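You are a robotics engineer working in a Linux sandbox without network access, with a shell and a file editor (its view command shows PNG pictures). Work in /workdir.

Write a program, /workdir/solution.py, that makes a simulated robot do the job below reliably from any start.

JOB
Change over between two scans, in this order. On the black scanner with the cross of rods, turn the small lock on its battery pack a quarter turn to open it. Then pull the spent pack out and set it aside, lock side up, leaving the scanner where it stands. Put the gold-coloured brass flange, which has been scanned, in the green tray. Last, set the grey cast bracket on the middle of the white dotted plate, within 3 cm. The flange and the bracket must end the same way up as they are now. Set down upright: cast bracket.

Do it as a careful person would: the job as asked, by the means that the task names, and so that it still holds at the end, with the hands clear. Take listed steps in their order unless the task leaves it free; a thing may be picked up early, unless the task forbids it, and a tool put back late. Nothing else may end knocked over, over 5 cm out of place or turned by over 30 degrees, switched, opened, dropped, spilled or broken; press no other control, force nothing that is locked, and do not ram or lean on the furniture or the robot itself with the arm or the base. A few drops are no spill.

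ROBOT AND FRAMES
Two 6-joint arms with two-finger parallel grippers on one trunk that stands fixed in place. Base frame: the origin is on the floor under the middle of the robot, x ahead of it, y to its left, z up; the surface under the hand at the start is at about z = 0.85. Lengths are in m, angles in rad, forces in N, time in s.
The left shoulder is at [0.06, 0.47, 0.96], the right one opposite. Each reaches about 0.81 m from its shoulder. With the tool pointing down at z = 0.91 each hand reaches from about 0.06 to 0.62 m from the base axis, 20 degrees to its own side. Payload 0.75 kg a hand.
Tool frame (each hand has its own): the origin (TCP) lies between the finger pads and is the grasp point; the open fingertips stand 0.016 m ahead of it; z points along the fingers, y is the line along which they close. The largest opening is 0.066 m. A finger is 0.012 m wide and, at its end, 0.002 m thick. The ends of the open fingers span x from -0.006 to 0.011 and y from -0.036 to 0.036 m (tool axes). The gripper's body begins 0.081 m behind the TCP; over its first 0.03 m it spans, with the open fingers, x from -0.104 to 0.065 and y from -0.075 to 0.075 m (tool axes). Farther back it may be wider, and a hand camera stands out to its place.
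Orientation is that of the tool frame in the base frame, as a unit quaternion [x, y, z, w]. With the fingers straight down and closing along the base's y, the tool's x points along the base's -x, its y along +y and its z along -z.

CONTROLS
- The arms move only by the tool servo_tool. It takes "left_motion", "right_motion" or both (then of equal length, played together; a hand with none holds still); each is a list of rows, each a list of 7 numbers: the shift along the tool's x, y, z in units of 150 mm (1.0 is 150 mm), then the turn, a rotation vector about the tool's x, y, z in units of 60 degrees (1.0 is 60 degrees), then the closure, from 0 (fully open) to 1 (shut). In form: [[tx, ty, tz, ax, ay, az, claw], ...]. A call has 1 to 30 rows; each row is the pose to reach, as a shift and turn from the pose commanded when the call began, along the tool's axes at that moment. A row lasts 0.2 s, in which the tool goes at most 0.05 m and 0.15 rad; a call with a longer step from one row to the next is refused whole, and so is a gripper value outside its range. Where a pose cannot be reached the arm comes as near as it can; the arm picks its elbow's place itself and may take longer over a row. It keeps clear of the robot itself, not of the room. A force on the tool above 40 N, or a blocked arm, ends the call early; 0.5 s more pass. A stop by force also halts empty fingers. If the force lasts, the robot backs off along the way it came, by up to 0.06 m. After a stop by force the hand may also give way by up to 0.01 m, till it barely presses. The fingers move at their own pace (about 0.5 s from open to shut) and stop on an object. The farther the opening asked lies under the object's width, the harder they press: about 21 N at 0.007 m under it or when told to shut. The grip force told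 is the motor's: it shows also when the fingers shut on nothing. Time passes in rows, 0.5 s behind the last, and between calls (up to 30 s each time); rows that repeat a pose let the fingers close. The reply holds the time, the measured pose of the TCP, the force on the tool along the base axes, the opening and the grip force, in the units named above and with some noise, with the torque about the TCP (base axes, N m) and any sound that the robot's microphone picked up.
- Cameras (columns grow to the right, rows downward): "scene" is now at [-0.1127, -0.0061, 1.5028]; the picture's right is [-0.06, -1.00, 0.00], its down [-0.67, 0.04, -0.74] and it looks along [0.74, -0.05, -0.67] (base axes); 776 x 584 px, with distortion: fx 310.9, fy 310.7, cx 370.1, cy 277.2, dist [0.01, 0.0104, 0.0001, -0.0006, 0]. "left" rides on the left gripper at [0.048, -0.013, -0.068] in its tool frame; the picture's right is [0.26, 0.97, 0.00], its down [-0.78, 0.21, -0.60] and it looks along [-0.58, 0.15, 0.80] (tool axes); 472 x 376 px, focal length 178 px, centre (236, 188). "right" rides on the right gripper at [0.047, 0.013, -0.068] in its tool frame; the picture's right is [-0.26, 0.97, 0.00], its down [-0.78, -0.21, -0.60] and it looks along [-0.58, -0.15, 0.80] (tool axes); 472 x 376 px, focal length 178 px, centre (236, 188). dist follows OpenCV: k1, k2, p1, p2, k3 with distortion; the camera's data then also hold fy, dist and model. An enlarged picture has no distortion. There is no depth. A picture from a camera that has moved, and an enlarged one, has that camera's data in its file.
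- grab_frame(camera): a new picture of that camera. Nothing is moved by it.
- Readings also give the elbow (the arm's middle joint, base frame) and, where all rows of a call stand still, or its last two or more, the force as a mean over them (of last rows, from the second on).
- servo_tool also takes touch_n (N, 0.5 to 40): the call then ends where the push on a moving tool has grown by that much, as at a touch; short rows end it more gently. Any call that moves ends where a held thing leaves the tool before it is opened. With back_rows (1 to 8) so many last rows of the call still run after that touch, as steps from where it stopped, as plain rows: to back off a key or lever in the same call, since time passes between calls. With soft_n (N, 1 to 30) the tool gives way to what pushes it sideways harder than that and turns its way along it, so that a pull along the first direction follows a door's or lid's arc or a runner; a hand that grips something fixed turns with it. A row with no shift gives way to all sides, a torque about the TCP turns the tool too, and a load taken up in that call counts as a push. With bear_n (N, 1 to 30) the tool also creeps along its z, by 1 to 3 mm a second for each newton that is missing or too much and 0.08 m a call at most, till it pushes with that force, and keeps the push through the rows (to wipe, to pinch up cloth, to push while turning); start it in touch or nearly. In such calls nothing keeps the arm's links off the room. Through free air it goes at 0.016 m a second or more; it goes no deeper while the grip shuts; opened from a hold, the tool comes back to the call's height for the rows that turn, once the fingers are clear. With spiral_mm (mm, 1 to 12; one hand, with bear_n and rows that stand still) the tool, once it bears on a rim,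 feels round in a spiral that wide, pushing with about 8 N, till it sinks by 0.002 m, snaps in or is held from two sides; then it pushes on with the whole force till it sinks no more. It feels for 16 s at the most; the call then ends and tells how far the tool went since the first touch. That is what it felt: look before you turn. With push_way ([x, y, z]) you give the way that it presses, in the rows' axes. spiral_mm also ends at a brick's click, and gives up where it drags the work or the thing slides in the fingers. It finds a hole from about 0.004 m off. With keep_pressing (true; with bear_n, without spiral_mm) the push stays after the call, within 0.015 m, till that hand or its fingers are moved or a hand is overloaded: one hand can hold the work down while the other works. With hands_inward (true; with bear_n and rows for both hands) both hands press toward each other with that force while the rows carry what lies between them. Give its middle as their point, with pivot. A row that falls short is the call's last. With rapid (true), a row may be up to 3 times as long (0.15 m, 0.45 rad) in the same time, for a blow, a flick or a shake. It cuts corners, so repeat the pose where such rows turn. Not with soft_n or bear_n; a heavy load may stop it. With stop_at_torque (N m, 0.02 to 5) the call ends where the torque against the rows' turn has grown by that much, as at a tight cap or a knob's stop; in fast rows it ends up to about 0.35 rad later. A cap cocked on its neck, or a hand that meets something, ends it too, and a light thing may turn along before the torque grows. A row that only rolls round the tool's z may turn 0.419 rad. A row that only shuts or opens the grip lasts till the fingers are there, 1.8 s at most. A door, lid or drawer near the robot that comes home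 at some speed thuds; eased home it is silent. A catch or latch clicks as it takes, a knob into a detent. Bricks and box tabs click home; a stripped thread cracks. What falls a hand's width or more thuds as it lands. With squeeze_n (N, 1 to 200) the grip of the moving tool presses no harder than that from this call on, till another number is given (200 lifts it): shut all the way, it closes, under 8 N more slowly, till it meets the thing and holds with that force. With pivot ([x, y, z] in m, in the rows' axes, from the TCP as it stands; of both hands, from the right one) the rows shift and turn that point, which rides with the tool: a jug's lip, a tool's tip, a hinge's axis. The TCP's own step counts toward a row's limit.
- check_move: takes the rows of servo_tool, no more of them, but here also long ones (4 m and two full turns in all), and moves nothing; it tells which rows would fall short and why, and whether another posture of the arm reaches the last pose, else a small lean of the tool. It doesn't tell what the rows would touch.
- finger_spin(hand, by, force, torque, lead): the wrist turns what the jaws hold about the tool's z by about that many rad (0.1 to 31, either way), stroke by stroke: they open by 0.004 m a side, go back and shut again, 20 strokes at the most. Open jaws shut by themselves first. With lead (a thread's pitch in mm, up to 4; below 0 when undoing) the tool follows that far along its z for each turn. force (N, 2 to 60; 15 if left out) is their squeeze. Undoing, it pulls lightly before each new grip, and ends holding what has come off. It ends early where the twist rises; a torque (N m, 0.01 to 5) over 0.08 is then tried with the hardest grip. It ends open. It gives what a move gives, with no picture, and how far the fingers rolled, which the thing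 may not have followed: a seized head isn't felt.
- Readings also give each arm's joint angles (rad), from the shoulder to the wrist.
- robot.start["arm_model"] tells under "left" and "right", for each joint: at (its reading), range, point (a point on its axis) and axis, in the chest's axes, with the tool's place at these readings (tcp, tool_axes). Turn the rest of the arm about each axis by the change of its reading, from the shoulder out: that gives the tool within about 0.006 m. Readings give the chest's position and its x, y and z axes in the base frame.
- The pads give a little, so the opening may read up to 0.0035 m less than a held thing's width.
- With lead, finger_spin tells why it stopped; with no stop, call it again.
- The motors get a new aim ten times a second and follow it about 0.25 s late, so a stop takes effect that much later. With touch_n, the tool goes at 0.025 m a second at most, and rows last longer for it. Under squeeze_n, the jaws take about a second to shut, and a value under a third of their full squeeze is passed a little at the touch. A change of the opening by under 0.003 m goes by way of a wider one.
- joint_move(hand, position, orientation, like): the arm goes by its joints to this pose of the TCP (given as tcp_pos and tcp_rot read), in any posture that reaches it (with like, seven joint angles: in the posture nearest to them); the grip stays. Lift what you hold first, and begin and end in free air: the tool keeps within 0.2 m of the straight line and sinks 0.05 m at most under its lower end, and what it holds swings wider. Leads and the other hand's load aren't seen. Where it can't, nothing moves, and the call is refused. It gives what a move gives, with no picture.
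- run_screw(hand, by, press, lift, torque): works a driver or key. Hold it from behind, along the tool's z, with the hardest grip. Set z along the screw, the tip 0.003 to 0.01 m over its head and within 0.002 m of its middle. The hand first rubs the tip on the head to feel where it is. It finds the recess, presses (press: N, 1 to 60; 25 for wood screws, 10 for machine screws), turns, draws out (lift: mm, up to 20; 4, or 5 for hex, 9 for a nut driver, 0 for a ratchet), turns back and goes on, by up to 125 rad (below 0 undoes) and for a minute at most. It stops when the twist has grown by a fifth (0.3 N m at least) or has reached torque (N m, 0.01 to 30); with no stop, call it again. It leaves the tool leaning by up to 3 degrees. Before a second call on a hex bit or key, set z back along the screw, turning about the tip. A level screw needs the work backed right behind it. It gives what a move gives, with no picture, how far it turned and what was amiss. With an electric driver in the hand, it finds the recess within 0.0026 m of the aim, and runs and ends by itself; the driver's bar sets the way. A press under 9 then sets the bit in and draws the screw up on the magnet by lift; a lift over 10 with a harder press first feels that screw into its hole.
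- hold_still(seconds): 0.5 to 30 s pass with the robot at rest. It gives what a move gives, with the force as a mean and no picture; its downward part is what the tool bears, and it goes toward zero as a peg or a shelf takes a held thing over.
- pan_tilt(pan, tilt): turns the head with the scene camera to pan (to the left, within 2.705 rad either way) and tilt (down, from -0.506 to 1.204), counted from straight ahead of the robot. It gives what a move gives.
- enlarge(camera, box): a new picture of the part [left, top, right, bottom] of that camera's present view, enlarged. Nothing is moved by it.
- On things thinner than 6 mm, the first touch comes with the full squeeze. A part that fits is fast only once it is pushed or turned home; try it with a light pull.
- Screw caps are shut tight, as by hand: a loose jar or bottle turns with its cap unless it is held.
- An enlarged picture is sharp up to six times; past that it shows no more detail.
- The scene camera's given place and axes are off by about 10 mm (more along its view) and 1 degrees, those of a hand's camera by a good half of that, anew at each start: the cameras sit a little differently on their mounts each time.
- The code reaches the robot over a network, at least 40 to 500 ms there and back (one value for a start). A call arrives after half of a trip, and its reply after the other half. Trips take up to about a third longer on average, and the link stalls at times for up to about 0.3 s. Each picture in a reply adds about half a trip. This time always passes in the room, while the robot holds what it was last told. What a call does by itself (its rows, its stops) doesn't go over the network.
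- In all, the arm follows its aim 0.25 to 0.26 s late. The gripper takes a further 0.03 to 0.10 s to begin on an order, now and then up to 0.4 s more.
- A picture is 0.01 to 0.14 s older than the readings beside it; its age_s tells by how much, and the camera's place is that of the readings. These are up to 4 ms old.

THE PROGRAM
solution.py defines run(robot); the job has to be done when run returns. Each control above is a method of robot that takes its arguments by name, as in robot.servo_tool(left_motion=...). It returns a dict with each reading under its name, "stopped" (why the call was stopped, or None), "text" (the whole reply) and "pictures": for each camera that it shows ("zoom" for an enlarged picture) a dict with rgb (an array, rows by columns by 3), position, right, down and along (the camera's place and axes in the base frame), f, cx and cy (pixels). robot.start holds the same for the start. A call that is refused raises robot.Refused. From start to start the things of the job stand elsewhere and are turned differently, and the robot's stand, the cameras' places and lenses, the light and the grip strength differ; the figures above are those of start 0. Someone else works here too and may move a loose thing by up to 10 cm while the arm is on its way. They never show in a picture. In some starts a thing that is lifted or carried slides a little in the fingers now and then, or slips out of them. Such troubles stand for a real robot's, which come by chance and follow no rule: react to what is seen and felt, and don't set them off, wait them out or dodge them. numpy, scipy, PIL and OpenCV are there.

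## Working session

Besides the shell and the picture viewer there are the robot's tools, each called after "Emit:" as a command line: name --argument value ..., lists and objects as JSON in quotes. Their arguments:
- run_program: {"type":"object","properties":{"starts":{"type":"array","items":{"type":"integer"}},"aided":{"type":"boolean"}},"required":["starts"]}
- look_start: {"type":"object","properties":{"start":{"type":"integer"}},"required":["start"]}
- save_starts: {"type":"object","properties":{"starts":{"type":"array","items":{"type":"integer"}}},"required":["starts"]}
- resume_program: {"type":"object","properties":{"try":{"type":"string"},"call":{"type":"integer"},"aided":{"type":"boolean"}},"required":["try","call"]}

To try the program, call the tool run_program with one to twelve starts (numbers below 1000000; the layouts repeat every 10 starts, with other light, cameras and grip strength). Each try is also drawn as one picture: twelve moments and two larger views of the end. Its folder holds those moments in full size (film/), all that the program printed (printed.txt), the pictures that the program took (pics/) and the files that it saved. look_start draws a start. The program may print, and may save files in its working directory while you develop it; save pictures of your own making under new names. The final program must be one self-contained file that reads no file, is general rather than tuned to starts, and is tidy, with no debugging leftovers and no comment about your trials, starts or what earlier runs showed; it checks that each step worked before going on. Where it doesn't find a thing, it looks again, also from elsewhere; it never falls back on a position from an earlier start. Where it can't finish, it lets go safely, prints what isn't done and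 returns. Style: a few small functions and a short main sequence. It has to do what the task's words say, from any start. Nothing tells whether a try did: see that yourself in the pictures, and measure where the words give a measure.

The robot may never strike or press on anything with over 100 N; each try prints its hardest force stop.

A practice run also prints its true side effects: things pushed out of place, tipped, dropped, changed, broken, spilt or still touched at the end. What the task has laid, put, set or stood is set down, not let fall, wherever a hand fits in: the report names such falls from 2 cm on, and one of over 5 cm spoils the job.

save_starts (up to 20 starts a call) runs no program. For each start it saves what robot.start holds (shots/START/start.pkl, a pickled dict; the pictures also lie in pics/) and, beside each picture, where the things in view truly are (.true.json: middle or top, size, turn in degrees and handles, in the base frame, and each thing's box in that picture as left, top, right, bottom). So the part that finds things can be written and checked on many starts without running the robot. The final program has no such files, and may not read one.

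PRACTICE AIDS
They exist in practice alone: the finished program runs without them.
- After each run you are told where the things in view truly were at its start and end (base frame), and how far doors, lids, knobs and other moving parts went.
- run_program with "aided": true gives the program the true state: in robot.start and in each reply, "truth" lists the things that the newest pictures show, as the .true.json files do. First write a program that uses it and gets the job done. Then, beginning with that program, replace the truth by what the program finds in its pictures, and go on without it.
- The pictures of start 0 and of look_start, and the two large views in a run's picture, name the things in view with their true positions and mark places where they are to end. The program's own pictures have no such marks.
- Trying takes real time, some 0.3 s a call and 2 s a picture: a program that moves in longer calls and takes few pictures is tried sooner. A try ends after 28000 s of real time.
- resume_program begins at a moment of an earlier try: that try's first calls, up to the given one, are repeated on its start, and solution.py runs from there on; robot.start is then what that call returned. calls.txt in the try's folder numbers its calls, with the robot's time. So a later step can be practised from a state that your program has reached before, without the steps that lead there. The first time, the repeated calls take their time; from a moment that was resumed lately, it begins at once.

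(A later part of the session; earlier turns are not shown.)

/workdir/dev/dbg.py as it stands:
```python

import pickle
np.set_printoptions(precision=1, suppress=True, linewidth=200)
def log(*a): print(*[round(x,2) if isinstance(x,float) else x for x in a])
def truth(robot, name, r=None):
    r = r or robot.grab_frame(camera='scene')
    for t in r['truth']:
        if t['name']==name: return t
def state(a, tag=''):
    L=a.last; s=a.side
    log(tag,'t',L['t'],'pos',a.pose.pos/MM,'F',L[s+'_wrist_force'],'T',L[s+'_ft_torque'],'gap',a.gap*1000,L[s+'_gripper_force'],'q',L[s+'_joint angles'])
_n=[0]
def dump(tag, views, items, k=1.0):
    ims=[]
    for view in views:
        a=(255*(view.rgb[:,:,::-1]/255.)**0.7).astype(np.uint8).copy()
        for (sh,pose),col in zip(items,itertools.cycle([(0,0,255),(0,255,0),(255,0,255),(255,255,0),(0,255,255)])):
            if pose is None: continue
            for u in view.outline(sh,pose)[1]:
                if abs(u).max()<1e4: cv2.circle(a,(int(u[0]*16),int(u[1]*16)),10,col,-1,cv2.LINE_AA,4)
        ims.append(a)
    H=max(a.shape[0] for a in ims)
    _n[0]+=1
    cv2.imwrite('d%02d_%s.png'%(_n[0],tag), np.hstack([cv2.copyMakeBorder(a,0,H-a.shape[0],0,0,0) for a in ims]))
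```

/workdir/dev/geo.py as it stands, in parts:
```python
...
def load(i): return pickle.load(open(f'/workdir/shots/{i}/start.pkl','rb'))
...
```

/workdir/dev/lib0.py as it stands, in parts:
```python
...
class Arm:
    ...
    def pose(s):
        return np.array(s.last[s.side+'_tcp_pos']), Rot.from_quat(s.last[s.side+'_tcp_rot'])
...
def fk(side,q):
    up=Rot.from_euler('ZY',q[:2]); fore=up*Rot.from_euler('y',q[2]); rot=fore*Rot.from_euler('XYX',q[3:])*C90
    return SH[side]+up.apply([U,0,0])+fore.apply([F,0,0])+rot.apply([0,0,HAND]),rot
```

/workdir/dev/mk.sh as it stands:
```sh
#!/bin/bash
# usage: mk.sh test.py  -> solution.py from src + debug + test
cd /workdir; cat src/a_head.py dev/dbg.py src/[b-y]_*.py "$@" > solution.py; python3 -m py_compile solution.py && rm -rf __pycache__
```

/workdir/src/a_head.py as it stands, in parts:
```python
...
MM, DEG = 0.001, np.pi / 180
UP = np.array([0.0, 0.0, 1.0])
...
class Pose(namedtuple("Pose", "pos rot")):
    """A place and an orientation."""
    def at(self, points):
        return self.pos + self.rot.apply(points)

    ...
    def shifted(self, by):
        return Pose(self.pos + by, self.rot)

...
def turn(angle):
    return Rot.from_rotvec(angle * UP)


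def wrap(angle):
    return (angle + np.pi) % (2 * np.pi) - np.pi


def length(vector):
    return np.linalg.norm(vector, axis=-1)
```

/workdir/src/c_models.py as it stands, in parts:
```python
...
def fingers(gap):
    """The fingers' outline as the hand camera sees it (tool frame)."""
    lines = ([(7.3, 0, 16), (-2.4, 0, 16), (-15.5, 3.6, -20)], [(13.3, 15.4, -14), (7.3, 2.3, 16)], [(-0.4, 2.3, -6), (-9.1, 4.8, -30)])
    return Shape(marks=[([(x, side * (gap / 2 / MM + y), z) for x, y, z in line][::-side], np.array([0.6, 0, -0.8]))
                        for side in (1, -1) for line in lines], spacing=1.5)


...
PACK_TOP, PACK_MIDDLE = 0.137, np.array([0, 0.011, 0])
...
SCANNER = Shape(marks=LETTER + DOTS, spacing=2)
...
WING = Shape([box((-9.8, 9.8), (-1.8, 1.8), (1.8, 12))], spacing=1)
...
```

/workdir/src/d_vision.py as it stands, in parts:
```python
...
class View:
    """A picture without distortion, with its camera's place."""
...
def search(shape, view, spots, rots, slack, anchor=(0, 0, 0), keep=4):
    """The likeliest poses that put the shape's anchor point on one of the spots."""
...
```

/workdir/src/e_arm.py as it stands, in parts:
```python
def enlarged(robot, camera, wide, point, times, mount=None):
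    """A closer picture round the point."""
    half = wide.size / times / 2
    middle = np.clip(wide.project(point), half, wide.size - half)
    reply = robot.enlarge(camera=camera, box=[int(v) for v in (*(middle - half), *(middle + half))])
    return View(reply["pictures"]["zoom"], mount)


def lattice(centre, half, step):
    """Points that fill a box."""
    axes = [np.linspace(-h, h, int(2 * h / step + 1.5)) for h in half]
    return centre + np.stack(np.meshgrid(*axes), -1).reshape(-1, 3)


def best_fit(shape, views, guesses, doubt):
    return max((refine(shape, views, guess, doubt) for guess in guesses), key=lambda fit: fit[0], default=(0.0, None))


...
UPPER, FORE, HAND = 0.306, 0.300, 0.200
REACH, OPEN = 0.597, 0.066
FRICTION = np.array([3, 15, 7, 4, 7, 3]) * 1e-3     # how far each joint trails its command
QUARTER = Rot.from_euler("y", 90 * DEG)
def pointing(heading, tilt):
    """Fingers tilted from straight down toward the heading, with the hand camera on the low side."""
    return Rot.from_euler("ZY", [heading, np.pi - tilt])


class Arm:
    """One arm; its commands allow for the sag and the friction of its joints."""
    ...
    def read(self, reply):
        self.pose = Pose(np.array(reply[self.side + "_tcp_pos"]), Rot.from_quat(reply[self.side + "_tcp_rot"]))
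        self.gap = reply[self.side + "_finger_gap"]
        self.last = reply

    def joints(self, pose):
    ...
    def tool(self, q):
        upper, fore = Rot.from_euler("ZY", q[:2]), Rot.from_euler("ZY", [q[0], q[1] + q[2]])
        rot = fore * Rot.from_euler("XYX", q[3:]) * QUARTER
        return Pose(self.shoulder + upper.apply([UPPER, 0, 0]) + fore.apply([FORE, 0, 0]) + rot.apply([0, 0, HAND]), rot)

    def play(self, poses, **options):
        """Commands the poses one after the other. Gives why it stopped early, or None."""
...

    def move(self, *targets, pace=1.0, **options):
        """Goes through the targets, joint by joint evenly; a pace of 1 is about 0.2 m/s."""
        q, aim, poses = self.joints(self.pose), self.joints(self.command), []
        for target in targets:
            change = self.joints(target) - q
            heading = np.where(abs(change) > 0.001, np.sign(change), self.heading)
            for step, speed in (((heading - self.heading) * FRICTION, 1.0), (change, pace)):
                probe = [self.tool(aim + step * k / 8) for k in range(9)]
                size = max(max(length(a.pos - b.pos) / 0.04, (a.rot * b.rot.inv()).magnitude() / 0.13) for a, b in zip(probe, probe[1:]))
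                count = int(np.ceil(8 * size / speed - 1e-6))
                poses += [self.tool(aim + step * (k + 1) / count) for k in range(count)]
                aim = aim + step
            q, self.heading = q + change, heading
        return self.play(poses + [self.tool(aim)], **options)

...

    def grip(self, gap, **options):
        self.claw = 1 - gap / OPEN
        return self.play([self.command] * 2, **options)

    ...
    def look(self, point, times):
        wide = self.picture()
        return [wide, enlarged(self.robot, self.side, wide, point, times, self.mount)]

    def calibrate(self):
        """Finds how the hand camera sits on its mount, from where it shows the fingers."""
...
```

View /workdir/pics/m.png

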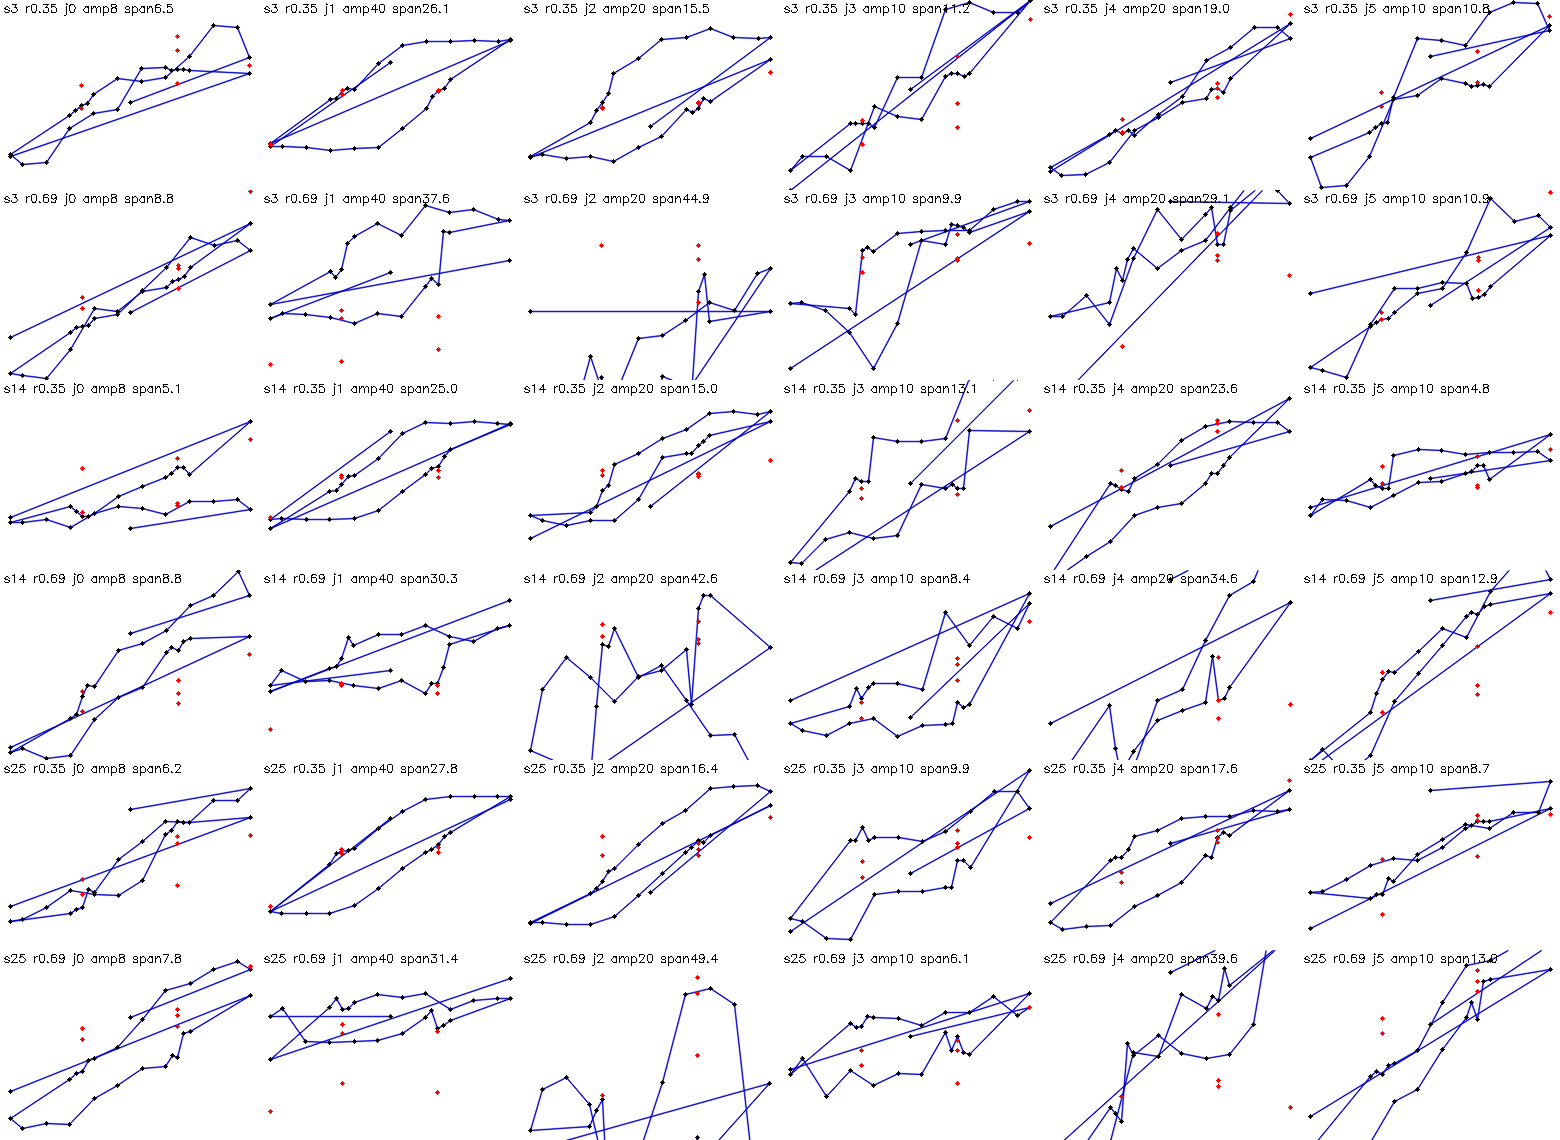

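```bash
cd /workdir && cat > dev/fr2.py <<'EOF'
import pickle,numpy as np,sys
sys.path.insert(0,'dev')
from lib0 import fk,Rot
np.set_printoptions(precision=1,suppress=True,linewidth=200)
D=pickle.load(open(f'runs/011_start3/data.pkl','rb'))
for r in (0.69,):
    d=[x for x in D if x[0]==r]; c0=d[0][2]; j0=np.array(d[0][4])
    for x in d:
        pc,Rc=fk('right',x[2]); pm,Rm=fk('right',x[3])
        print('%5.2f'%x[1],(x[2]-c0)*1000,(x[3]-c0)*1000,(np.array(x[4])-j0)[[0,1,3,4,5,6]]*1000,'wrist r: %.1f %.1f'%tuple(1000*np.linalg.norm(p-R.apply([0,0,.2])-[0.06,-.47,.96]) for p,R in((pc,Rc),(pm,Rm))))
EOF
python3 dev/fr2.py
```

```text
 0.00 [0. 0. 0. 0. 0. 0.] [ -4.3  26.1 -40.8  15.4  28.2  -2.6] [0. 0. 0. 0. 0. 0.] wrist r: 600.6 602.1
 1.00 [  8. -40.  20.  10.  20.  10.] [ 1.5  4.4  1.1 20.5 27.6  6.6] [  5. -18.  30.   3.   6.  10.] wrist r: 599.7 600.5
 0.90 [  7.2 -36.   18.    9.   18.    9. ] [ 2.5  6.7  0.1 20.6 30.7  8. ] [  7. -18.  33.   5.   6.  12.] wrist r: 599.8 600.6
 0.70 [  5.6 -28.   14.    7.   14.    7. ] [ 2.1  6.4 -8.8 19.6 33.7  7.3] [  7. -21.  31.   1.   5.  12.] wrist r: 600.0 600.9
 0.50 [  4. -20.  10.   5.  10.   5.] [ 2.8  5.1 -6.8 17.1 26.7  9.9] [  7. -19.  28.   1.   1.  10.] wrist r: 600.1 600.8
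 0.30 [  2.4 -12.    6.    3.    6.    3. ] [ -0.    2.4 -10.9  17.1  18.8   3.6] [  3. -21.  21.   1.  -2.   7.] wrist r: 600.3 601.0
 0.10 [ 0.8 -4.   2.   1.   2.   1. ] [ -2.2   6.9 -14.5  17.   16.6  -0.7] [  2. -21.  26.   0. -11.   3.] wrist r: 600.5 601.1
-0.10 [-0.8  4.  -2.  -1.  -2.  -1. ] [ -4.5   5.6 -15.2  16.7  12.4  -1.3] [  0. -21.  24.   0. -16.   2.] wrist r: 600.6 601.2
-0.30 [-2.4 12.  -6.  -3.  -6.  -3. ] [ -4.8  19.4 -29.1  14.6  17.1  -3.5] [  0.  -9.  14.  -4. -13.   0.] wrist r: 600.8 601.7
-0.35 [-2.8 14.  -7.  -3.5 -7.  -3.5] [ -5.5  23.6 -30.6  15.1  14.4  -4.2] [ -2.   0.   3.  -4. -11.   0.] wrist r: 600.8 601.7
-0.40 [-3.2 16.  -8.  -4.  -8.  -4. ] [ -5.6  20.4 -24.4  14.7   9.5  -4.2] [ -2.   0.   3.  -4. -11.   0.] wrist r: 600.9 601.5
-0.45 [-3.6 18.  -9.  -4.5 -9.  -4.5] [ -5.7  45.6 -39.8   7.2  12.4  -4.7] [ -2.  19.  -2. -11. -14.   0.] wrist r: 600.9 602.1
-0.50 [ -4.  20. -10.  -5. -10.  -5.] [ -6.2  45.1 -29.3   8.    4.3  -5.2] [ -2.  19.   7. -11. -21.   0.] wrist r: 601.0 601.7
-1.00 [ -8.  40. -20. -10. -20. -10.] [-10.   50.8 -44.1   8.5   1.  -10. ] [ -5.  23.  -2.  -9. -28.  -5.] wrist r: 601.3 602.2
-0.90 [ -7.2  36.  -18.   -9.  -18.   -9. ] [-10.2  51.2 -44.4   8.7   0.9 -10.2] [ -7.  26.  -9.  -9. -23.  -5.] wrist r: 601.3 602.2
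-0.70 [ -5.6  28.  -14.   -7.  -14.   -7. ] [-10.5  55.7 -40.1   7.7   6.  -11.1] [ -5.  28.   3. -11. -23.  -5.] wrist r: 601.1 602.1
-0.50 [ -4.  20. -10.  -5. -10.  -5.] [ -7.8  54.6 -19.6   5.1  -0.8  -4.9] [ -4.  31.  12. -12. -23.  -2.] wrist r: 601.0 601.3
-0.30 [-2.4 12.  -6.  -3.  -6.  -3. ] [ -3.9  57.9 -36.1   0.8  14.7  -0.7] [  0.  28.  10. -14. -16.   2.] wrist r: 600.8 601.9
-0.10 [-0.8  4.  -2.  -1.  -2.  -1. ] [ -4.2  43.8 -47.5   6.2  26.2  -0.6] [  0.  24. -23. -12.   8.   3.] wrist r: 600.6 602.3
 0.10 [ 0.8 -4.   2.   1.   2.   1. ] [ -2.3  49.1 -24.1  16.   19.3   0. ] [ 2. 28.  5.  0. -2.  2.] wrist r: 600.5 601.5
 0.30 [  2.4 -12.    6.    3.    6.    3. ] [ -1.9  43.  -26.4  15.4  25.1  -0. ] [ 2. 19.  5.  0.  3.  2.] wrist r: 600.3 601.6
 0.35 [  2.8 -14.    7.    3.5   7.    3.5] [ -1.4  40.  -25.3  17.8  26.7  -1.8] [ 3. 14. 10.  0.  1.  2.] wrist r: 600.3 601.5
 0.40 [  3.2 -16.    8.    4.    8.    4. ] [-1.2 27.6 -4.2 17.7 18.  -1.7] [ 3.  5. 24.  0. -2.  2.] wrist r: 600.2 600.7
 0.45 [  3.6 -18.    9.    4.5   9.    4.5] [-0.9 23.6 -0.2 17.5 18.  -1.4] [ 3.  2. 28.  0. -2.  2.] wrist r: 600.2 600.6
 0.50 [  4. -20.  10.   5.  10.   5.] [ -0.   26.7 -11.3  16.9  26.   -0.4] [ 3.  3. 23.  0.  1.  2.] wrist r: 600.1 601.0
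 1.00 [  8. -40.  20.  10.  20.  10.] [ 4.1 11.3 -8.8 19.3 37.6  5.6] [  7. -16.  31.   5.  10.   9.] wrist r: 599.7 600.9
-1.00 [ -8.  40. -20. -10. -20. -10.] [ -6.7  31.7  -8.9   0.9 -20.5  -1.2] [ -4.   9.  23. -14. -42.   0.] wrist r: 601.3 600.9
 1.00 [  8. -40.  20.  10.  20.  10.] [  7.1 -17.3  42.2  15.6  10.6  10.6] [ 10. -44.  80.   1. -14.  12.] wrist r: 599.7 598.7
-0.40 [-3.2 16.  -8.  -4.  -8.  -4. ] [ -2.8 -10.1  38.3  13.9 -20.7  -3.5] [  2. -37.  77.  -2. -48.  -2.] wrist r: 600.9 598.9
 0.40 [  3.2 -16.    8.    4.    8.    4. ] [ -2.1 -15.6   6.7  16.6  15.5  -0.9] [  2. -39.  37.   0.  -6.   2.] wrist r: 600.2 600.3
-0.40 [-3.2 16.  -8.  -4.  -8.  -4. ] [-3.9  5.6  6.5 12.2 -6.1 -4.3] [  0. -19.  44.  -4. -32.  -2.] wrist r: 600.9 600.3
 0.40 [  3.2 -16.    8.    4.    8.    4. ] [-0.1  4.7  3.4 13.8 14.1  2.7] [  3. -19.  37.  -2.  -9.   5.] wrist r: 600.2 600.4
 9.00 [  3.2 -16.    8.    4.    8.    4. ] [ 0.2  8.5 -6.9 13.6 20.7  3. ] [  3. -19.  35.  -2.  -9.   5.] wrist r: 600.2 600.8
```

```bash
cd /workdir && cat > dev/t8.py <<'EOF'

def cyl(a,r,az,z): return a.shoulder*[1,1,0]+[r*np.cos(az),r*np.sin(az),z]
def fine(a,target):
    """waist, elbow, wrist pitch only"""
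    q=a.joints(a.pose); use=[0,2,4]
    J=np.column_stack([(a.tool(q+1e-3*np.eye(6)[j]).pos-a.tool(q).pos)/1e-3 for j in use])
    d=np.zeros(6); d[use]=np.linalg.solve(J,target.pos-a.pose.pos)
    h=np.where(abs(d)>0.002,np.sign(d),a.heading); h[1]=0
    aim=a.joints(a.command)+d+(h-a.heading)*FRICTION; a.heading=h
    a.play([a.tool(aim)]*2)
def plain(a,target):
    a.play([a.command.shifted(0.8*(target.pos-a.pose.pos))]*2)
def run(robot):
    global FRICTION
    a=Arm(robot,'right'); D=[]
    for name,fr in (('A',[3,15,7,4,7,3]),('B',[1.5,13,4,1,3,1]),('C',[1.5,13,4,1,3,1]),('D',[1.5,13,4,1,3,1])):
        FRICTION=np.array(fr)*1e-3; rng=np.random.default_rng(0)
        for r,tilt in ((0.38,0),(0.56,10),(0.69,44)):
            for rep in range(3):
                T=Pose(cyl(a,r,25*DEG,1.0)+rng.normal(0,0.003,3),pointing(25*DEG,tilt*DEG)); ax=T.rot.apply(UP)
                a.move(T.shifted(-ax*0.07+rng.normal(0,0.005,3))); a.move(T.shifted(-ax*0.03+rng.normal(0,0.003,3)),pace=0.5)
                a.move(T,pace=0.3); E=[a.pose.pos-T.pos]
                for k in range(4):
                    {'C':fine,'D':plain}.get(name,lambda a,T:a.move(T,pace=0.5))(a,T); E.append(a.pose.pos-T.pos)
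                D.append((name,r,np.array(E)))
    pickle.dump(D,open('data.pkl','wb'))
EOF
dev/mk.sh dev/t8.py
```

```text
(no output)
```

Emit:
run_program --starts '[3,25]' --aided true

```text
start 3: the program ran to its end; ended at 341 s after 252 calls; force stops 0; side effects: none; picture: runs/012_start3/film.png
truly, at the start (base frame, m): scanner battery lock middle [0.586, 0.345, 0.992], turned to 0.0 degrees (shut 0.0, open 90.0); laser scanner middle [0.616, 0.32, 0.939], turned 49.0 degrees; brass flange middle [0.54, -0.09, 0.886], turned 0.0 degrees; pass tray top [0.503, 0.097, 0.854], turned -177.0 degrees; cast bracket middle [0.374, -0.142, 0.882], turned -66.0 degrees; calibration plate middle [0.54, -0.09, 0.858], turned 0.0 degrees; upright monitor middle [0.54, 0.661, 1.185], turned 0.0 degrees; parts tray middle [0.503, 0.097, 0.872], turned -177.0 degrees
truly, at the end (base frame, m): scanner battery lock middle [0.586, 0.345, 0.992], turned to 0.0 degrees (shut 0.0, open 90.0); laser scanner middle [0.616, 0.32, 0.939], turned 49.0 degrees; brass flange middle [0.54, -0.09, 0.886], turned 0.0 degrees; pass tray top [0.503, 0.097, 0.854], turned -177.0 degrees; cast bracket middle [0.374, -0.142, 0.882], turned -66.0 degrees; calibration plate middle [0.54, -0.09, 0.858], turned 0.0 degrees; pressed steel rail middle [0.871, -0.059, 0.937], turned -2.0 degrees; upright monitor middle [0.54, 0.661, 1.185], turned 0.0 degrees; parts tray middle [0.503, 0.097, 0.872], turned -177.0 degrees; gauge plunger middle [0.89, -0.56, 0.915], slid to -0.0 (shut 0.0, open 0.028); mode dial middle [0.672, -0.62, 0.911], turned to -55.0 degrees (shut -55.0, open 55.0)
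truly, parts that move: scanner battery lock turns from 0 (shut) to 90 (open) degrees: 0 at the start, 0 to 0 on the way, 0 at the end; scan button slides from 0 (shut) to 3 (open) mm: -0 at the start, -0 to -0 on the way, -0 at the end; clear button slides from 0 (shut) to 3 (open) mm: -0 at the start, -0 to -0 on the way, -0 at the end; mode dial turns from -55 (shut) to 55 (open) degrees: -55 at the start, -55 to -55 on the way, -55 at the end; cell top drawer slides from 0 (shut) to 400 (open) mm: 0 at the start, 0 to 0 on the way, 0 at the end; print button slides from 0 (shut) to 3 (open) mm: -0 at the start, -0 to -0 on the way, -0 at the end; gauge plunger slides from 0 (shut) to 28 (open) mm: -0 at the start, -0 to -0 on the way, -0 at the end

start 25: the program ran to its end; ended at 336 s after 252 calls; force stops 0; side effects: none; picture: runs/012_start25/film.png
truly, at the start (base frame, m): scanner battery lock middle [0.617, 0.201, 0.992], turned to 0.0 degrees (shut 0.0, open 90.0); laser scanner middle [0.656, 0.209, 0.939], turned 102.0 degrees; brass flange middle [0.54, -0.19, 0.886], turned 0.0 degrees; pass tray top [0.375, 0.005, 0.854], turned -107.0 degrees; cast bracket middle [0.333, -0.206, 0.882], turned 116.0 degrees; calibration plate middle [0.54, -0.19, 0.858], turned 0.0 degrees; upright monitor middle [0.54, 0.561, 1.185], turned 0.0 degrees; parts tray middle [0.375, 0.005, 0.872], turned -107.0 degrees
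truly, at the end (base frame, m): scanner battery lock middle [0.617, 0.201, 0.992], turned to 0.0 degrees (shut 0.0, open 90.0); laser scanner middle [0.656, 0.209, 0.939], turned 102.0 degrees; brass flange middle [0.54, -0.19, 0.886], turned 0.0 degrees; pass tray top [0.375, 0.005, 0.854], turned -107.0 degrees; cast bracket middle [0.333, -0.206, 0.882], turned 116.0 degrees; calibration plate middle [0.54, -0.19, 0.858], turned 0.0 degrees; pressed steel rail middle [0.871, -0.159, 0.937], turned -2.0 degrees; upright monitor middle [0.54, 0.561, 1.185], turned 0.0 degrees; battery pack middle [0.606, 0.198, 0.971], turned 102.0 degrees; parts tray middle [0.375, 0.005, 0.872], turned -107.0 degrees
truly, parts that move: scanner battery lock turns from 0 (shut) to 90 (open) degrees: 0 at the start, 0 to 0 on the way, 0 at the end; cell top drawer slides from 0 (shut) to 400 (open) mm: 0 at the start, 0 to 0 on the way, 0 at the end
```

```bash
cd /workdir && python3 -c "
import pickle,numpy as np,glob
np.set_printoptions(precision=1,suppress=True,linewidth=200)
D=sum([pickle.load(open(f,'rb')) for f in glob.glob('runs/012_*/data.pkl')],[])
for r in (0.38,0.56,0.69):
  for n in 'ABCD':
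    E=np.array([d[2] for d in D if d[0]==n and d[1]==r])*1000; L=np.linalg.norm(E,axis=2)
    print(r,n,'mean',L.mean(0),'max',L.max(0),'first',E[:,0].mean(0),E[:,0].std(0),'best',L.min(1))
"
```

```text
0.38 A mean [1.7 2.2 2.5 1.9 1.8] max [3.3 3.3 3.4 2.7 2.7] first [-0.3  0.6  0.2] [0.8 1.2 1.2] best [1.2 0.5 1.5 2.3 0.8 1.1]
0.38 B mean [1.4 1.3 1.5 1.6 1.2] max [2.3 2.5 3.3 2.3 1.6] first [-0.3  0.1 -0.2] [0.9 0.8 0.8] best [0.8 1.2 1.  1.  0.5 0.9]
0.38 C mean [1.2 1.2 1.3 1.  1.3] max [1.7 1.8 2.  1.5 2.4] first [-0.4  0.3 -0.2] [0.6 0.6 0.8] best [0.2 0.8 0.6 1.  0.5 0.5]
0.38 D mean [1.4 1.9 1.6 1.5 1.1] max [2.2 3.1 2.6 2.4 2.1] first [-0.   0.5 -1. ] [0.6 0.6 0.6] best [0.9 1.1 0.3 0.2 1.2 1.4]
0.56 A mean [3.8 2.8 3.  4.2 3.3] max [6.4 6.1 4.9 8.4 4.9] first [-0.4 -0.2 -3.4] [1.2 0.6 2.4] best [1.8 1.6 1.  1.1 2.3 2.8]
0.56 B mean [2.9 2.3 2.5 2.5 2.6] max [4.8 5.8 5.2 4.4 5.7] first [-0.8  0.6 -1.9] [1.2 0.8 2. ] best [1.3 0.6 1.  0.5 1.5 1. ]
0.56 C mean [3.9 2.1 2.1 2.  2.1] max [7.2 4.2 2.6 2.9 2.8] first [-0.7  0.8 -3. ] [1.2 0.7 2.6] best [0.8 1.5 1.5 1.9 1.1 1.4]
0.56 D mean [3.6 2.1 2.7 2.5 1.2] max [9.9 4.9 4.4 4.4 2.8] first [-0.9  0.2 -2.8] [0.6 0.8 3.6] best [0.4 0.4 1.1 0.7 0.6 1.3]
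0.69 A mean [2.6 1.9 5.7 2.5 3.6] max [ 5.   2.9 10.1  4.4  9.1] first [-0.8 -0.4 -1.2] [1.5 1.2 1.5] best [1.4 2.  1.  2.5 1.1 1.8]
0.69 B mean [2.1 1.2 2.9 3.1 3.7] max [ 3.   1.7  6.2  6.9 11.6] first [-0.7  0.7 -0.8] [0.9 1.1 1.1] best [1.1 0.7 1.6 0.8 1.7 0.5]
0.69 C mean [3.1 2.2 3.  2.2 2.4] max [6.6 4.6 4.3 3.2 3.8] first [-1.   2.1 -0.8] [0.9 0.8 2.2] best [1.9 1.  1.7 0.6 0.7 2.2]
0.69 D mean [2.9 1.8 2.5 2.9 2.3] max [4.1 4.4 5.5 6.2 3.6] first [-0.3  0.5 -1. ] [1.4 1.5 1.9] best [0.8 1.7 1.  2.4 0.4 1.7]
```

```bash
cd /workdir && python3 - <<'EOF'
s=open('src/e_arm.py').read()
s=s.replace("np.array([3, 15, 7, 4, 7, 3]) * 1e-3 ","np.array([1.5, 13, 4, 1, 3, 1]) * 1e-3")
i=s.index("    def move(self"); j=s.index("    def grip(self")
s=s[:i]+'''    def drive(self, changes, pace, **options):
        """Turns the joints by one change after the other; a pace of 1 is about 0.2 m/s."""
        aim, poses = self.joints(self.command), []
        for change in changes:
            heading = np.where(abs(change) > 0.002, np.sign(change), self.heading * (change != 0))
            for step, speed in (((heading - self.heading) * FRICTION, 1.0), (change, pace)):
                probe = [self.tool(aim + step * k / 8) for k in range(9)]
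                size = max(max(length(a.pos - b.pos) / 0.04, (a.rot * b.rot.inv()).magnitude() / 0.13) for a, b in zip(probe, probe[1:]))
                count = int(np.ceil(8 * size / speed - 1e-6))
                poses += [self.tool(aim + step * (k + 1) / count) for k in range(count)]
                aim = aim + step
            self.heading = heading
        return self.play(poses + [self.tool(aim)], **options)

    def move(self, *targets, pace=1.0, **options):
        return self.drive(np.diff([self.joints(pose) for pose in (self.pose, *targets)], axis=0), pace, **options)

    def settle(self, target, within=2 * MM, pace=0.5):
        """Goes to the target; what is left is made up without the shoulder, which sticks the most."""
        stop, free = self.move(target, pace=pace), np.eye(6)[[0, 2, 4]]
        for _ in range(6):
            q, miss = self.joints(self.pose), target.pos - self.pose.pos
            log("  settle", -miss / MM, (self.pose.rot * target.rot.inv()).as_rotvec() / DEG)
            if stop or length(miss) < within:
                break
            rates = np.column_stack([(self.tool(q + 1e-3 * joint).pos - self.tool(q).pos) / 1e-3 for joint in free])
            stop = self.move(target, pace=pace) if length(miss) > 8 * MM else self.drive([np.linalg.solve(rates, miss) @ free], pace)
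        return stop

'''+s[j:]
open('src/e_arm.py','w').write(s)
EOF
cat > dev/t6.py <<'EOF'

def cyl(a,r,az,z): return a.shoulder*[1,1,0]+[r*np.cos(az),r*np.sin(az),z]
def pinch(lock, axis, angle, flip):
    """tool pose with tips on the pack's top, wing at angle"""
    wing=np.array([np.cos(angle),np.sin(angle),0]); y=np.cross(axis,wing)*flip; y/=length(y)
    rot=Rot.from_matrix(np.column_stack([np.cross(y,axis),y,axis]))
    tip=np.array([2.5*MM,0,16*MM])
    low=max((rot.apply([[sx*5*MM,sy*4*MM,0] for sx in(1,-1) for sy in (1,-1)]))[:,2])
    h=max(low+1.5*MM,3.5*MM)
    p=lock+UP*h
    p=p+axis*[1,1,0]*(8*MM-h)/abs(axis[2])*0.5
    return Pose(p-rot.apply(tip),rot)
def lockstate(robot,tag):
    r=robot.grab_frame(camera='scene'); s=truth(robot,'laser scanner',r); l=truth(robot,'scanner battery lock',r); p=truth(robot,'battery pack',r)
    log('   TRUE',tag,l and l['now'],s and (s['centre'],s['yaw'],s['tilt']),p and (p['centre'],p['size'],p['yaw'],p['tilt']))
def run(robot):
    a=Arm(robot,'left'); T={t['name']:t for t in robot.start['truth']}
    L=np.array(T['scanner battery lock']['pivot']); yaw=T['laser scanner']['yaw']*DEG
    az=a.joints(a.pose)[0]
    a.move(Pose(cyl(a,0.14,az,1.11),pointing(0,0)),Pose(cyl(a,0.14,-50*DEG,1.11),pointing(-50*DEG,0)))
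    a.move(Pose(cyl(a,0.33,-45*DEG,1.15),pointing(-45*DEG,40*DEG)))
    a.calibrate()
    d=L-a.shoulder; head=np.arctan2(d[1],d[0])+(10*DEG if length(d)>0.68 else 0)
    for tilt in np.arange(0,60,1)*DEG:
        R=pointing(head,tilt); axis=R.apply(UP)
        if length(L+UP*0.01-axis*(HAND+0.016)-a.shoulder)<0.585: break
    flip=min((1,-1),key=lambda f:abs(a.joints(pinch(L,axis,yaw+45*DEG,f))[5]))
    log('tilt',tilt/DEG,'flip',flip,'rolls',np.array([a.joints(pinch(L,axis,yaw+k*45*DEG,flip))[5]/DEG for k in range(3)]))
    S=Pose(L,turn(yaw))
    def within(H):
        while length(H.at([0,0,-HAND])-a.shoulder)>0.59: H=H.shifted(-0.002*np.array([np.cos(head),np.sin(head),0]))
        return H
    for back,up in ((0.05,0.05),(0.025,0.003)):
        G=pinch(S.pos,axis,S.yaw,flip); H=within(G.shifted(-axis*back+UP*up))
        a.settle(H,4*MM,1.0)
        V=a.look(S.at(PACK_MIDDLE),2.6)
        g=search(SCANNER,V[0],lattice(S.pos,[0.02,0.02,0.012],2.5*MM),[turn(S.yaw+k*3*DEG) for k in range(-2,3)],2) if back>0.04 else [S]
        m,P=best_fit(SCANNER,V,g,[8*MM]*3+[3*DEG]*3)
        log('fit',m,(P.pos-L)/MM,(P.rot*turn(-yaw)).as_rotvec()/DEG); dump('lock',V,[(SCANNER,P),(WING,P)])
        S=P
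    a.grip(0.018)
    G=pinch(S.pos,axis,S.yaw,flip)
    a.settle(G.shifted(-axis*0.014)); a.settle(G,pace=0.25); state(a,'down')
    V=a.look(S.pos,2.6); dump('down',V,[(SCANNER,P),(WING,P),(fingers(a.gap),a.pose)])
    a.grip(0); state(a,'shut'); lockstate(robot,'shut')
    for k in range(1,4):
        a.move(*[pinch(S.pos,axis,S.yaw+(k-e)*31*DEG,flip) for e in (0.5,0)],pace=0.6); state(a,'turn')
        lockstate(robot,'turn')
    V=a.look(S.pos,2.6); dump('turned',V,[(SCANNER,P),(fingers(a.gap),a.pose)])
    a.grip(0.018); a.move(within(a.pose.shifted(-axis*0.02+UP*0.015)),pace=0.5); a.grip(OPEN)
    lockstate(robot,'open')
    # pack: across the ribs
    c=S.at(PACK_MIDDLE); best=None
    for across in (0,90):
      for f in (0,180):
        h=S.yaw+(across+f+90)*DEG   # heading: closing direction is heading+90
        for tilt in np.arange(0,65,2)*DEG:
            R=pointing(h,tilt); G=Pose(c-UP*0.008,R)
            if length(G.at([0,0,-HAND])+UP*0.035-a.shoulder)<0.59:
                log('cand',across,f,tilt/DEG,wrap(h-head)/DEG)
                cost=tilt+0.2*abs(wrap(h-head))+(0.3 if across==0 else 0)
                if best is None or cost<best[0]: best=cost,G
                break
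    G=best[1]; axis=G.rot.apply(UP)
    a.settle(within(G.shifted(-axis*0.03+UP*0.03)),4*MM)
    V=a.look(S.at(PACK_MIDDLE),2.6)
    g=search(SCANNER,V[0],lattice(S.pos,[0.012,0.012,0.008],2*MM),[turn(S.yaw+k*3*DEG) for k in range(-3,4)],2)
    m,P=best_fit(SCANNER,V,g,[8*MM]*3+[3*DEG]*3)
    log('fit',m,(P.pos-L)/MM,(P.rot*turn(-yaw)).as_rotvec()/DEG); dump('pack',V,[(SCANNER,P),(WING,Pose(P.pos,P.rot*turn(90*DEG)))])
    G=Pose(P.at(PACK_MIDDLE)-UP*0.002,turn(P.yaw-S.yaw)*G.rot)
    a.settle(G.shifted(UP*0.02)); a.settle(G,pace=0.3); state(a,'around')
    a.grip(0); state(a,'grip'); lockstate(robot,'grip')
    V=a.look(P.pos,1.6); dump('grip',V,[(SCANNER,P),(fingers(a.gap),a.pose)])
    G=a.pose
    for z in (6,12,20,30,40):
        a.move(G.shifted(UP*z*MM),pace=0.25); state(a,'lift'); lockstate(robot,'lift')
    sc=View(robot.grab_frame(camera='scene')['pictures']['scene'])
    dump('lifted',[enlarged(robot,'scene',sc,P.pos,6)]+a.look(a.pose.pos,1.6),[])
    H=G.shifted([-0.14,0,0.045]); a.move(H,pace=0.4); lockstate(robot,'away')
    dump('away',[enlarged(robot,'scene',sc,H.pos,6),enlarged(robot,'scene',sc,P.pos,6)],[])
EOF
dev/mk.sh dev/t6.py
```

```text
(no output)
```

Emit:
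run_program --starts '[3,7]' --aided true

```text
start 3: the program ran to its end; ended at 64 s after 64 calls; force stops 0; side effects: scanner/cap is still touched; picture: runs/013_start3/film.png
truly, at the start (base frame, m): scanner battery lock middle [0.586, 0.345, 0.992], turned to 0.0 degrees (shut 0.0, open 90.0); laser scanner middle [0.616, 0.32, 0.939], turned 49.0 degrees; brass flange middle [0.54, -0.09, 0.886], turned 0.0 degrees; pass tray top [0.503, 0.097, 0.854], turned -177.0 degrees; cast bracket middle [0.374, -0.142, 0.882], turned -66.0 degrees; calibration plate middle [0.54, -0.09, 0.858], turned 0.0 degrees; upright monitor middle [0.54, 0.661, 1.185], turned 0.0 degrees; parts tray middle [0.503, 0.097, 0.872], turned -177.0 degrees
truly, at the end (base frame, m): scanner battery lock middle [0.449, 0.344, 1.035], turned to 89.6 degrees (shut 0.0, open 90.0); laser scanner middle [0.616, 0.322, 0.939], turned 52.0 degrees; brass flange middle [0.54, -0.09, 0.886], turned 0.0 degrees; pass tray top [0.503, 0.097, 0.854], turned -177.0 degrees; cast bracket middle [0.374, -0.142, 0.882], turned -66.0 degrees; calibration plate middle [0.54, -0.09, 0.858], turned 0.0 degrees; battery pack middle [0.44, 0.351, 1.015], turned 50.0 degrees; parts tray middle [0.503, 0.097, 0.872], turned -177.0 degrees; upright monitor middle [0.54, 0.661, 1.185], turned 0.0 degrees
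truly, parts that move: scanner battery lock turns from 0 (shut) to 90 (open) degrees: 0 at the start, 0 to 89.6 on the way, 89.6 at the end
]
   TRUE turn 59.5 ([0.617, 0.322, 0.939], 52.0, 0) ([0.577, 0.353, 0.972], [0.036, 0.05, 0.03], 52.0, 0)
turn t 35.6 pos [ 585.2  343.5 1006.2] F [-1.3, 2.6, 0.2] T [0.05, 0.26, -0.04] gap 2.8 32.5 q [0.236, 0.653, 0.0, 0.771, 0.0, 1.649, -0.401]
   TRUE turn 89.6 ([0.616, 0.321, 0.94], 52.0, 0) ([0.576, 0.352, 0.972], [0.036, 0.05, 0.03], 52.0, 0)
   TRUE open 89.6 ([0.616, 0.321, 0.939], 52.0, 0) ([0.576, 0.352, 0.971], [0.036, 0.05, 0.03], 52.0, 0)
cand 0 0 0.0 154.08
cand 0 180 0.0 -25.92
cand 90 0 0.0 -115.92
cand 90 180 0.0 64.08
  settle [-1.5 -1.3  1.4] [ 0.2  0.2 -0.3]
fit 0.47 [-3.2 -1.6  4.6] [-1.5 -1.5  1.4]
  settle [1.  1.6 0.8] [-0.1 -0.7  0.4]
  settle [-0.1  1.  -0.2] [-0.2 -0.2  0.3]
  settle [ 1.2 -1.2 -0.6] [-0.   0.1  0.2]
around t 50.6 pos [575.6 349.2 988.5] F [26.8, -6.7, 8.1] T [0.08, 0.38, 0.02] gap 66.0 0.1 q [0.23, 0.661, 0.0, 0.815, 0.002, 1.667, 1.11]
grip t 52.3 pos [575.1 350.  987.9] F [13.7, -2.3, 0.9] T [-0.27, 0.14, 0.04] gap 49.7 32.9 q [0.229, 0.656, 0.0, 0.826, 0.0, 1.662, 1.108]
   TRUE grip 89.6 ([0.616, 0.321, 0.94], 52.0, 0) ([0.577, 0.352, 0.972], [0.036, 0.05, 0.03], 52.0, 0)
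lift t 54.0 pos [574.2 349.4 995.2] F [-29.8, 6.3, -10.3] T [0.0, -0.45, 0.04] gap 49.7 32.9 q [0.23, 0.656, 0.0, 0.803, 0.0, 1.684, 1.108]
   TRUE lift 89.6 ([0.616, 0.322, 0.939], 52.0, 0) ([0.576, 0.352, 0.979], [0.036, 0.05, 0.03], 52.0, 0)
lift t 55.2 pos [ 574.6  349.7 1000.3] F [-31.0, 7.1, -10.9] T [-0.2, -0.38, -0.03] gap 49.7 33.3 q [0.23, 0.663, 0.0, 0.771, -0.002, 1.707, 1.108]
   TRUE lift 89.6 ([0.616, 0.322, 0.939], 52.0, 0) ([0.577, 0.352, 0.984], [0.036, 0.05, 0.03], 52.0, 0)
lift t 56.4 pos [ 575.4  349.6 1007.9] F [-30.6, 7.6, -12.4] T [-0.21, -0.39, 0.01] gap 49.7 32.9 q [0.23, 0.675, 0.0, 0.724, -0.002, 1.744, 1.108]
   TRUE lift 89.6 ([0.616, 0.322, 0.939], 52.0, 0) ([0.577, 0.352, 0.992], [0.036, 0.05, 0.03], 52.0, 0)
lift t 57.8 pos [ 574.6  349.5 1016.9] F [-29.0, 6.7, -12.1] T [-0.17, -0.37, -0.03] gap 49.7 32.7 q [0.23, 0.682, 0.0, 0.681, -0.002, 1.78, 1.108]
   TRUE lift 89.6 ([0.616, 0.322, 0.939], 52.0, 0) ([0.577, 0.352, 1.001], [0.036, 0.05, 0.03], 52.0, 0)
lift t 59.2 pos [ 574.3  349.9 1028.6] F [-33.3, 6.9, -13.8] T [-0.18, -0.35, 0.0] gap 49.7 33.0 q [0.23, 0.698, 0.0, 0.614, -0.002, 1.831, 1.108]
   TRUE lift 89.6 ([0.616, 0.322, 0.939], 52.0, 0) ([0.576, 0.352, 1.012], [0.036, 0.05, 0.03], 52.0, 0)
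   TRUE away 89.6 ([0.616, 0.322, 0.939], 52.0, 0) ([0.44, 0.351, 1.015], [0.036, 0.05, 0.03], 50.0, 1)

start 7: the program ran to its end; ended at 93 s after 73 calls; force stops 1, the hardest at 40 N; side effects: scanner/cap is still touched; picture: runs/013_start7/film.png
truly, at the start (base frame, m): scanner battery lock middle [0.712, 0.226, 0.992], turned to 0.0 degrees (shut 0.0, open 90.0); laser scanner middle [0.752, 0.229, 0.939], turned 95.0 degrees; brass flange middle [0.54, -0.29, 0.886], turned 0.0 degrees; pass tray top [0.525, -0.045, 0.854], turned -34.0 degrees; cast bracket middle [0.339, -0.253, 0.882], turned 84.0 degrees; calibration plate middle [0.54, -0.29, 0.858], turned 0.0 degrees; upright monitor middle [0.54, 0.461, 1.185], turned 0.0 degrees; parts tray middle [0.525, -0.045, 0.872], turned -34.0 degrees
truly, at the end (base frame, m): scanner battery lock middle [0.577, 0.233, 1.029], turned to 70.9 degrees (shut 0.0, open 90.0); laser scanner middle [0.753, 0.229, 0.939], turned 94.0 degrees; brass flange middle [0.54, -0.29, 0.886], turned 0.0 degrees; pass tray top [0.525, -0.045, 0.854], turned -34.0 degrees; cast bracket middle [0.339, -0.253, 0.882], turned 84.0 degrees; calibration plate middle [0.54, -0.29, 0.858], turned 0.0 degrees; battery pack middle [0.566, 0.233, 1.008], turned 94.0 degrees; upright monitor middle [0.54, 0.461, 1.185], turned 0.0 degrees; parts tray middle [0.525, -0.045, 0.872], turned -34.0 degrees
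truly, parts that move: scanner battery lock turns from 0 (shut) to 90 (open) degrees: 0 at the start, 0 to 71 on the way, 70.9 at the end
0, 0.887, 0.0, 2.021, 1.04]
right_elbow: [0
turn t 50.9 pos [ 706.3  230.2 1014.1] F [10.4, -4.9, 6.7] T [0.05, 0.5, 0.12] gap 3.0 32.7 q [0.4, 0.77, 0.0, 0.731, -0.199, 0.878, 0.113]
   TRUE turn 70.9 ([0.753, 0.229, 0.94], 94.0, 0) ([0.703, 0.226, 0.972], [0.036, 0.05, 0.03], 94.0, 0)
   TRUE open 70.9 ([0.753, 0.229, 0.939], 94.0, 0) ([0.703, 0.226, 0.971], [0.036, 0.05, 0.03], 94.0, 0)
cand 0 180 46.0 12.93
  settle [-2.   1.4 -1.1] [ 0.3 -0.2  0.2]
fit 0.72 [ 1.5  2.2 -1.1] [-0.5  0.6 -3.3]
  settle [ 0.6 -0.2 11.8] [-0.8 -0.8  0.2]
  settle [0.7 1.4 0.2] [-0.1 -0.1 -0.2]
  settle [1.5 0.4 1.4] [ 0.  -0.2  0.1]
  settle [-1.2 -0.2 -4.5] [0.5 0.3 0.4]
  settle [-0.7 -0.4  4.5] [ 0.3 -0.   0.5]
  settle [ 0.6 -0.1 -0.7] [ 0.2 -0.   0.3]
around t 71.6 pos [703.1 227.8 983.4] F [13.3, -6.8, 5.0] T [0.16, 0.38, 0.18] gap 65.9 0.1 q [0.461, 0.805, 0.0, 0.778, -0.464, 0.876, 0.665]
grip t 73.1 pos [703.2 228.9 983. ] F [-4.5, 0.7, 0.7] T [-0.07, -0.28, 0.04] gap 35.2 33.1 q [0.457, 0.803, 0.0, 0.78, -0.461, 0.874, 0.668]
   TRUE grip 70.9 ([0.753, 0.229, 0.94], 94.0, 0) ([0.703, 0.225, 0.972], [0.036, 0.05, 0.03], 94.0, 0)
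lift t 76.3 pos [702.7 228.9 984.6] F [-22.0, 11.5, -6.7] T [-0.2, -0.18, -0.07] gap 35.2 33.4 q [0.457, 0.808, 0.0, 0.763, -0.449, 0.895, 0.653]
   TRUE lift 70.9 ([0.753, 0.229, 0.939], 94.0, 0) ([0.703, 0.225, 0.974], [0.036, 0.05, 0.03], 94.0, 0)
lift t 78.6 pos [703.8 227.9 992.6] F [28.7, -13.7, 3.6] T [0.08, 0.45, 0.22] gap 35.2 32.9 q [0.459, 0.806, 0.0, 0.744, -0.454, 0.902, 0.646]
   TRUE lift 70.9 ([0.753, 0.229, 0.939], 94.0, 0) ([0.704, 0.224, 0.981], [0.036, 0.05, 0.03], 94.0, 1)
lift t 80.6 pos [702.4 228.3 997.3] F [-7.4, 3.2, -8.5] T [-0.1, -0.39, -0.21] gap 35.2 32.8 q [0.461, 0.805, 0.0, 0.728, -0.443, 0.925, 0.634]
   TRUE lift 70.9 ([0.753, 0.229, 0.939], 94.0, 0) ([0.702, 0.225, 0.986], [0.036, 0.05, 0.03], 94.0, 1)
lift t 82.8 pos [ 701.6  228.6 1018.5] F [-28.5, 15.1, -9.1] T [-0.08, -0.38, -0.13] gap 35.2 32.9 q [0.461, 0.801, 0.0, 0.668, -0.428, 0.976, 0.606]
   TRUE lift 70.9 ([0.753, 0.229, 0.939], 94.0, 0) ([0.701, 0.225, 1.008], [0.036, 0.05, 0.03], 94.0, 1)
lift t 84.7 pos [ 702.1  227.9 1025.9] F [-30.7, 15.9, -10.5] T [-0.09, -0.39, -0.17] gap 35.2 32.6 q [0.459, 0.81, 0.0, 0.628, -0.417, 1.0, 0.593]
   TRUE lift 70.9 ([0.753, 0.229, 0.939], 94.0, 0) ([0.702, 0.225, 1.014], [0.036, 0.05, 0.03], 94.0, 1)
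   TRUE away 70.9 ([0.753, 0.229, 0.939], 94.0, 0) ([0.567, 0.233, 1.008], [0.036, 0.05, 0.03], 94.0, 2)
```

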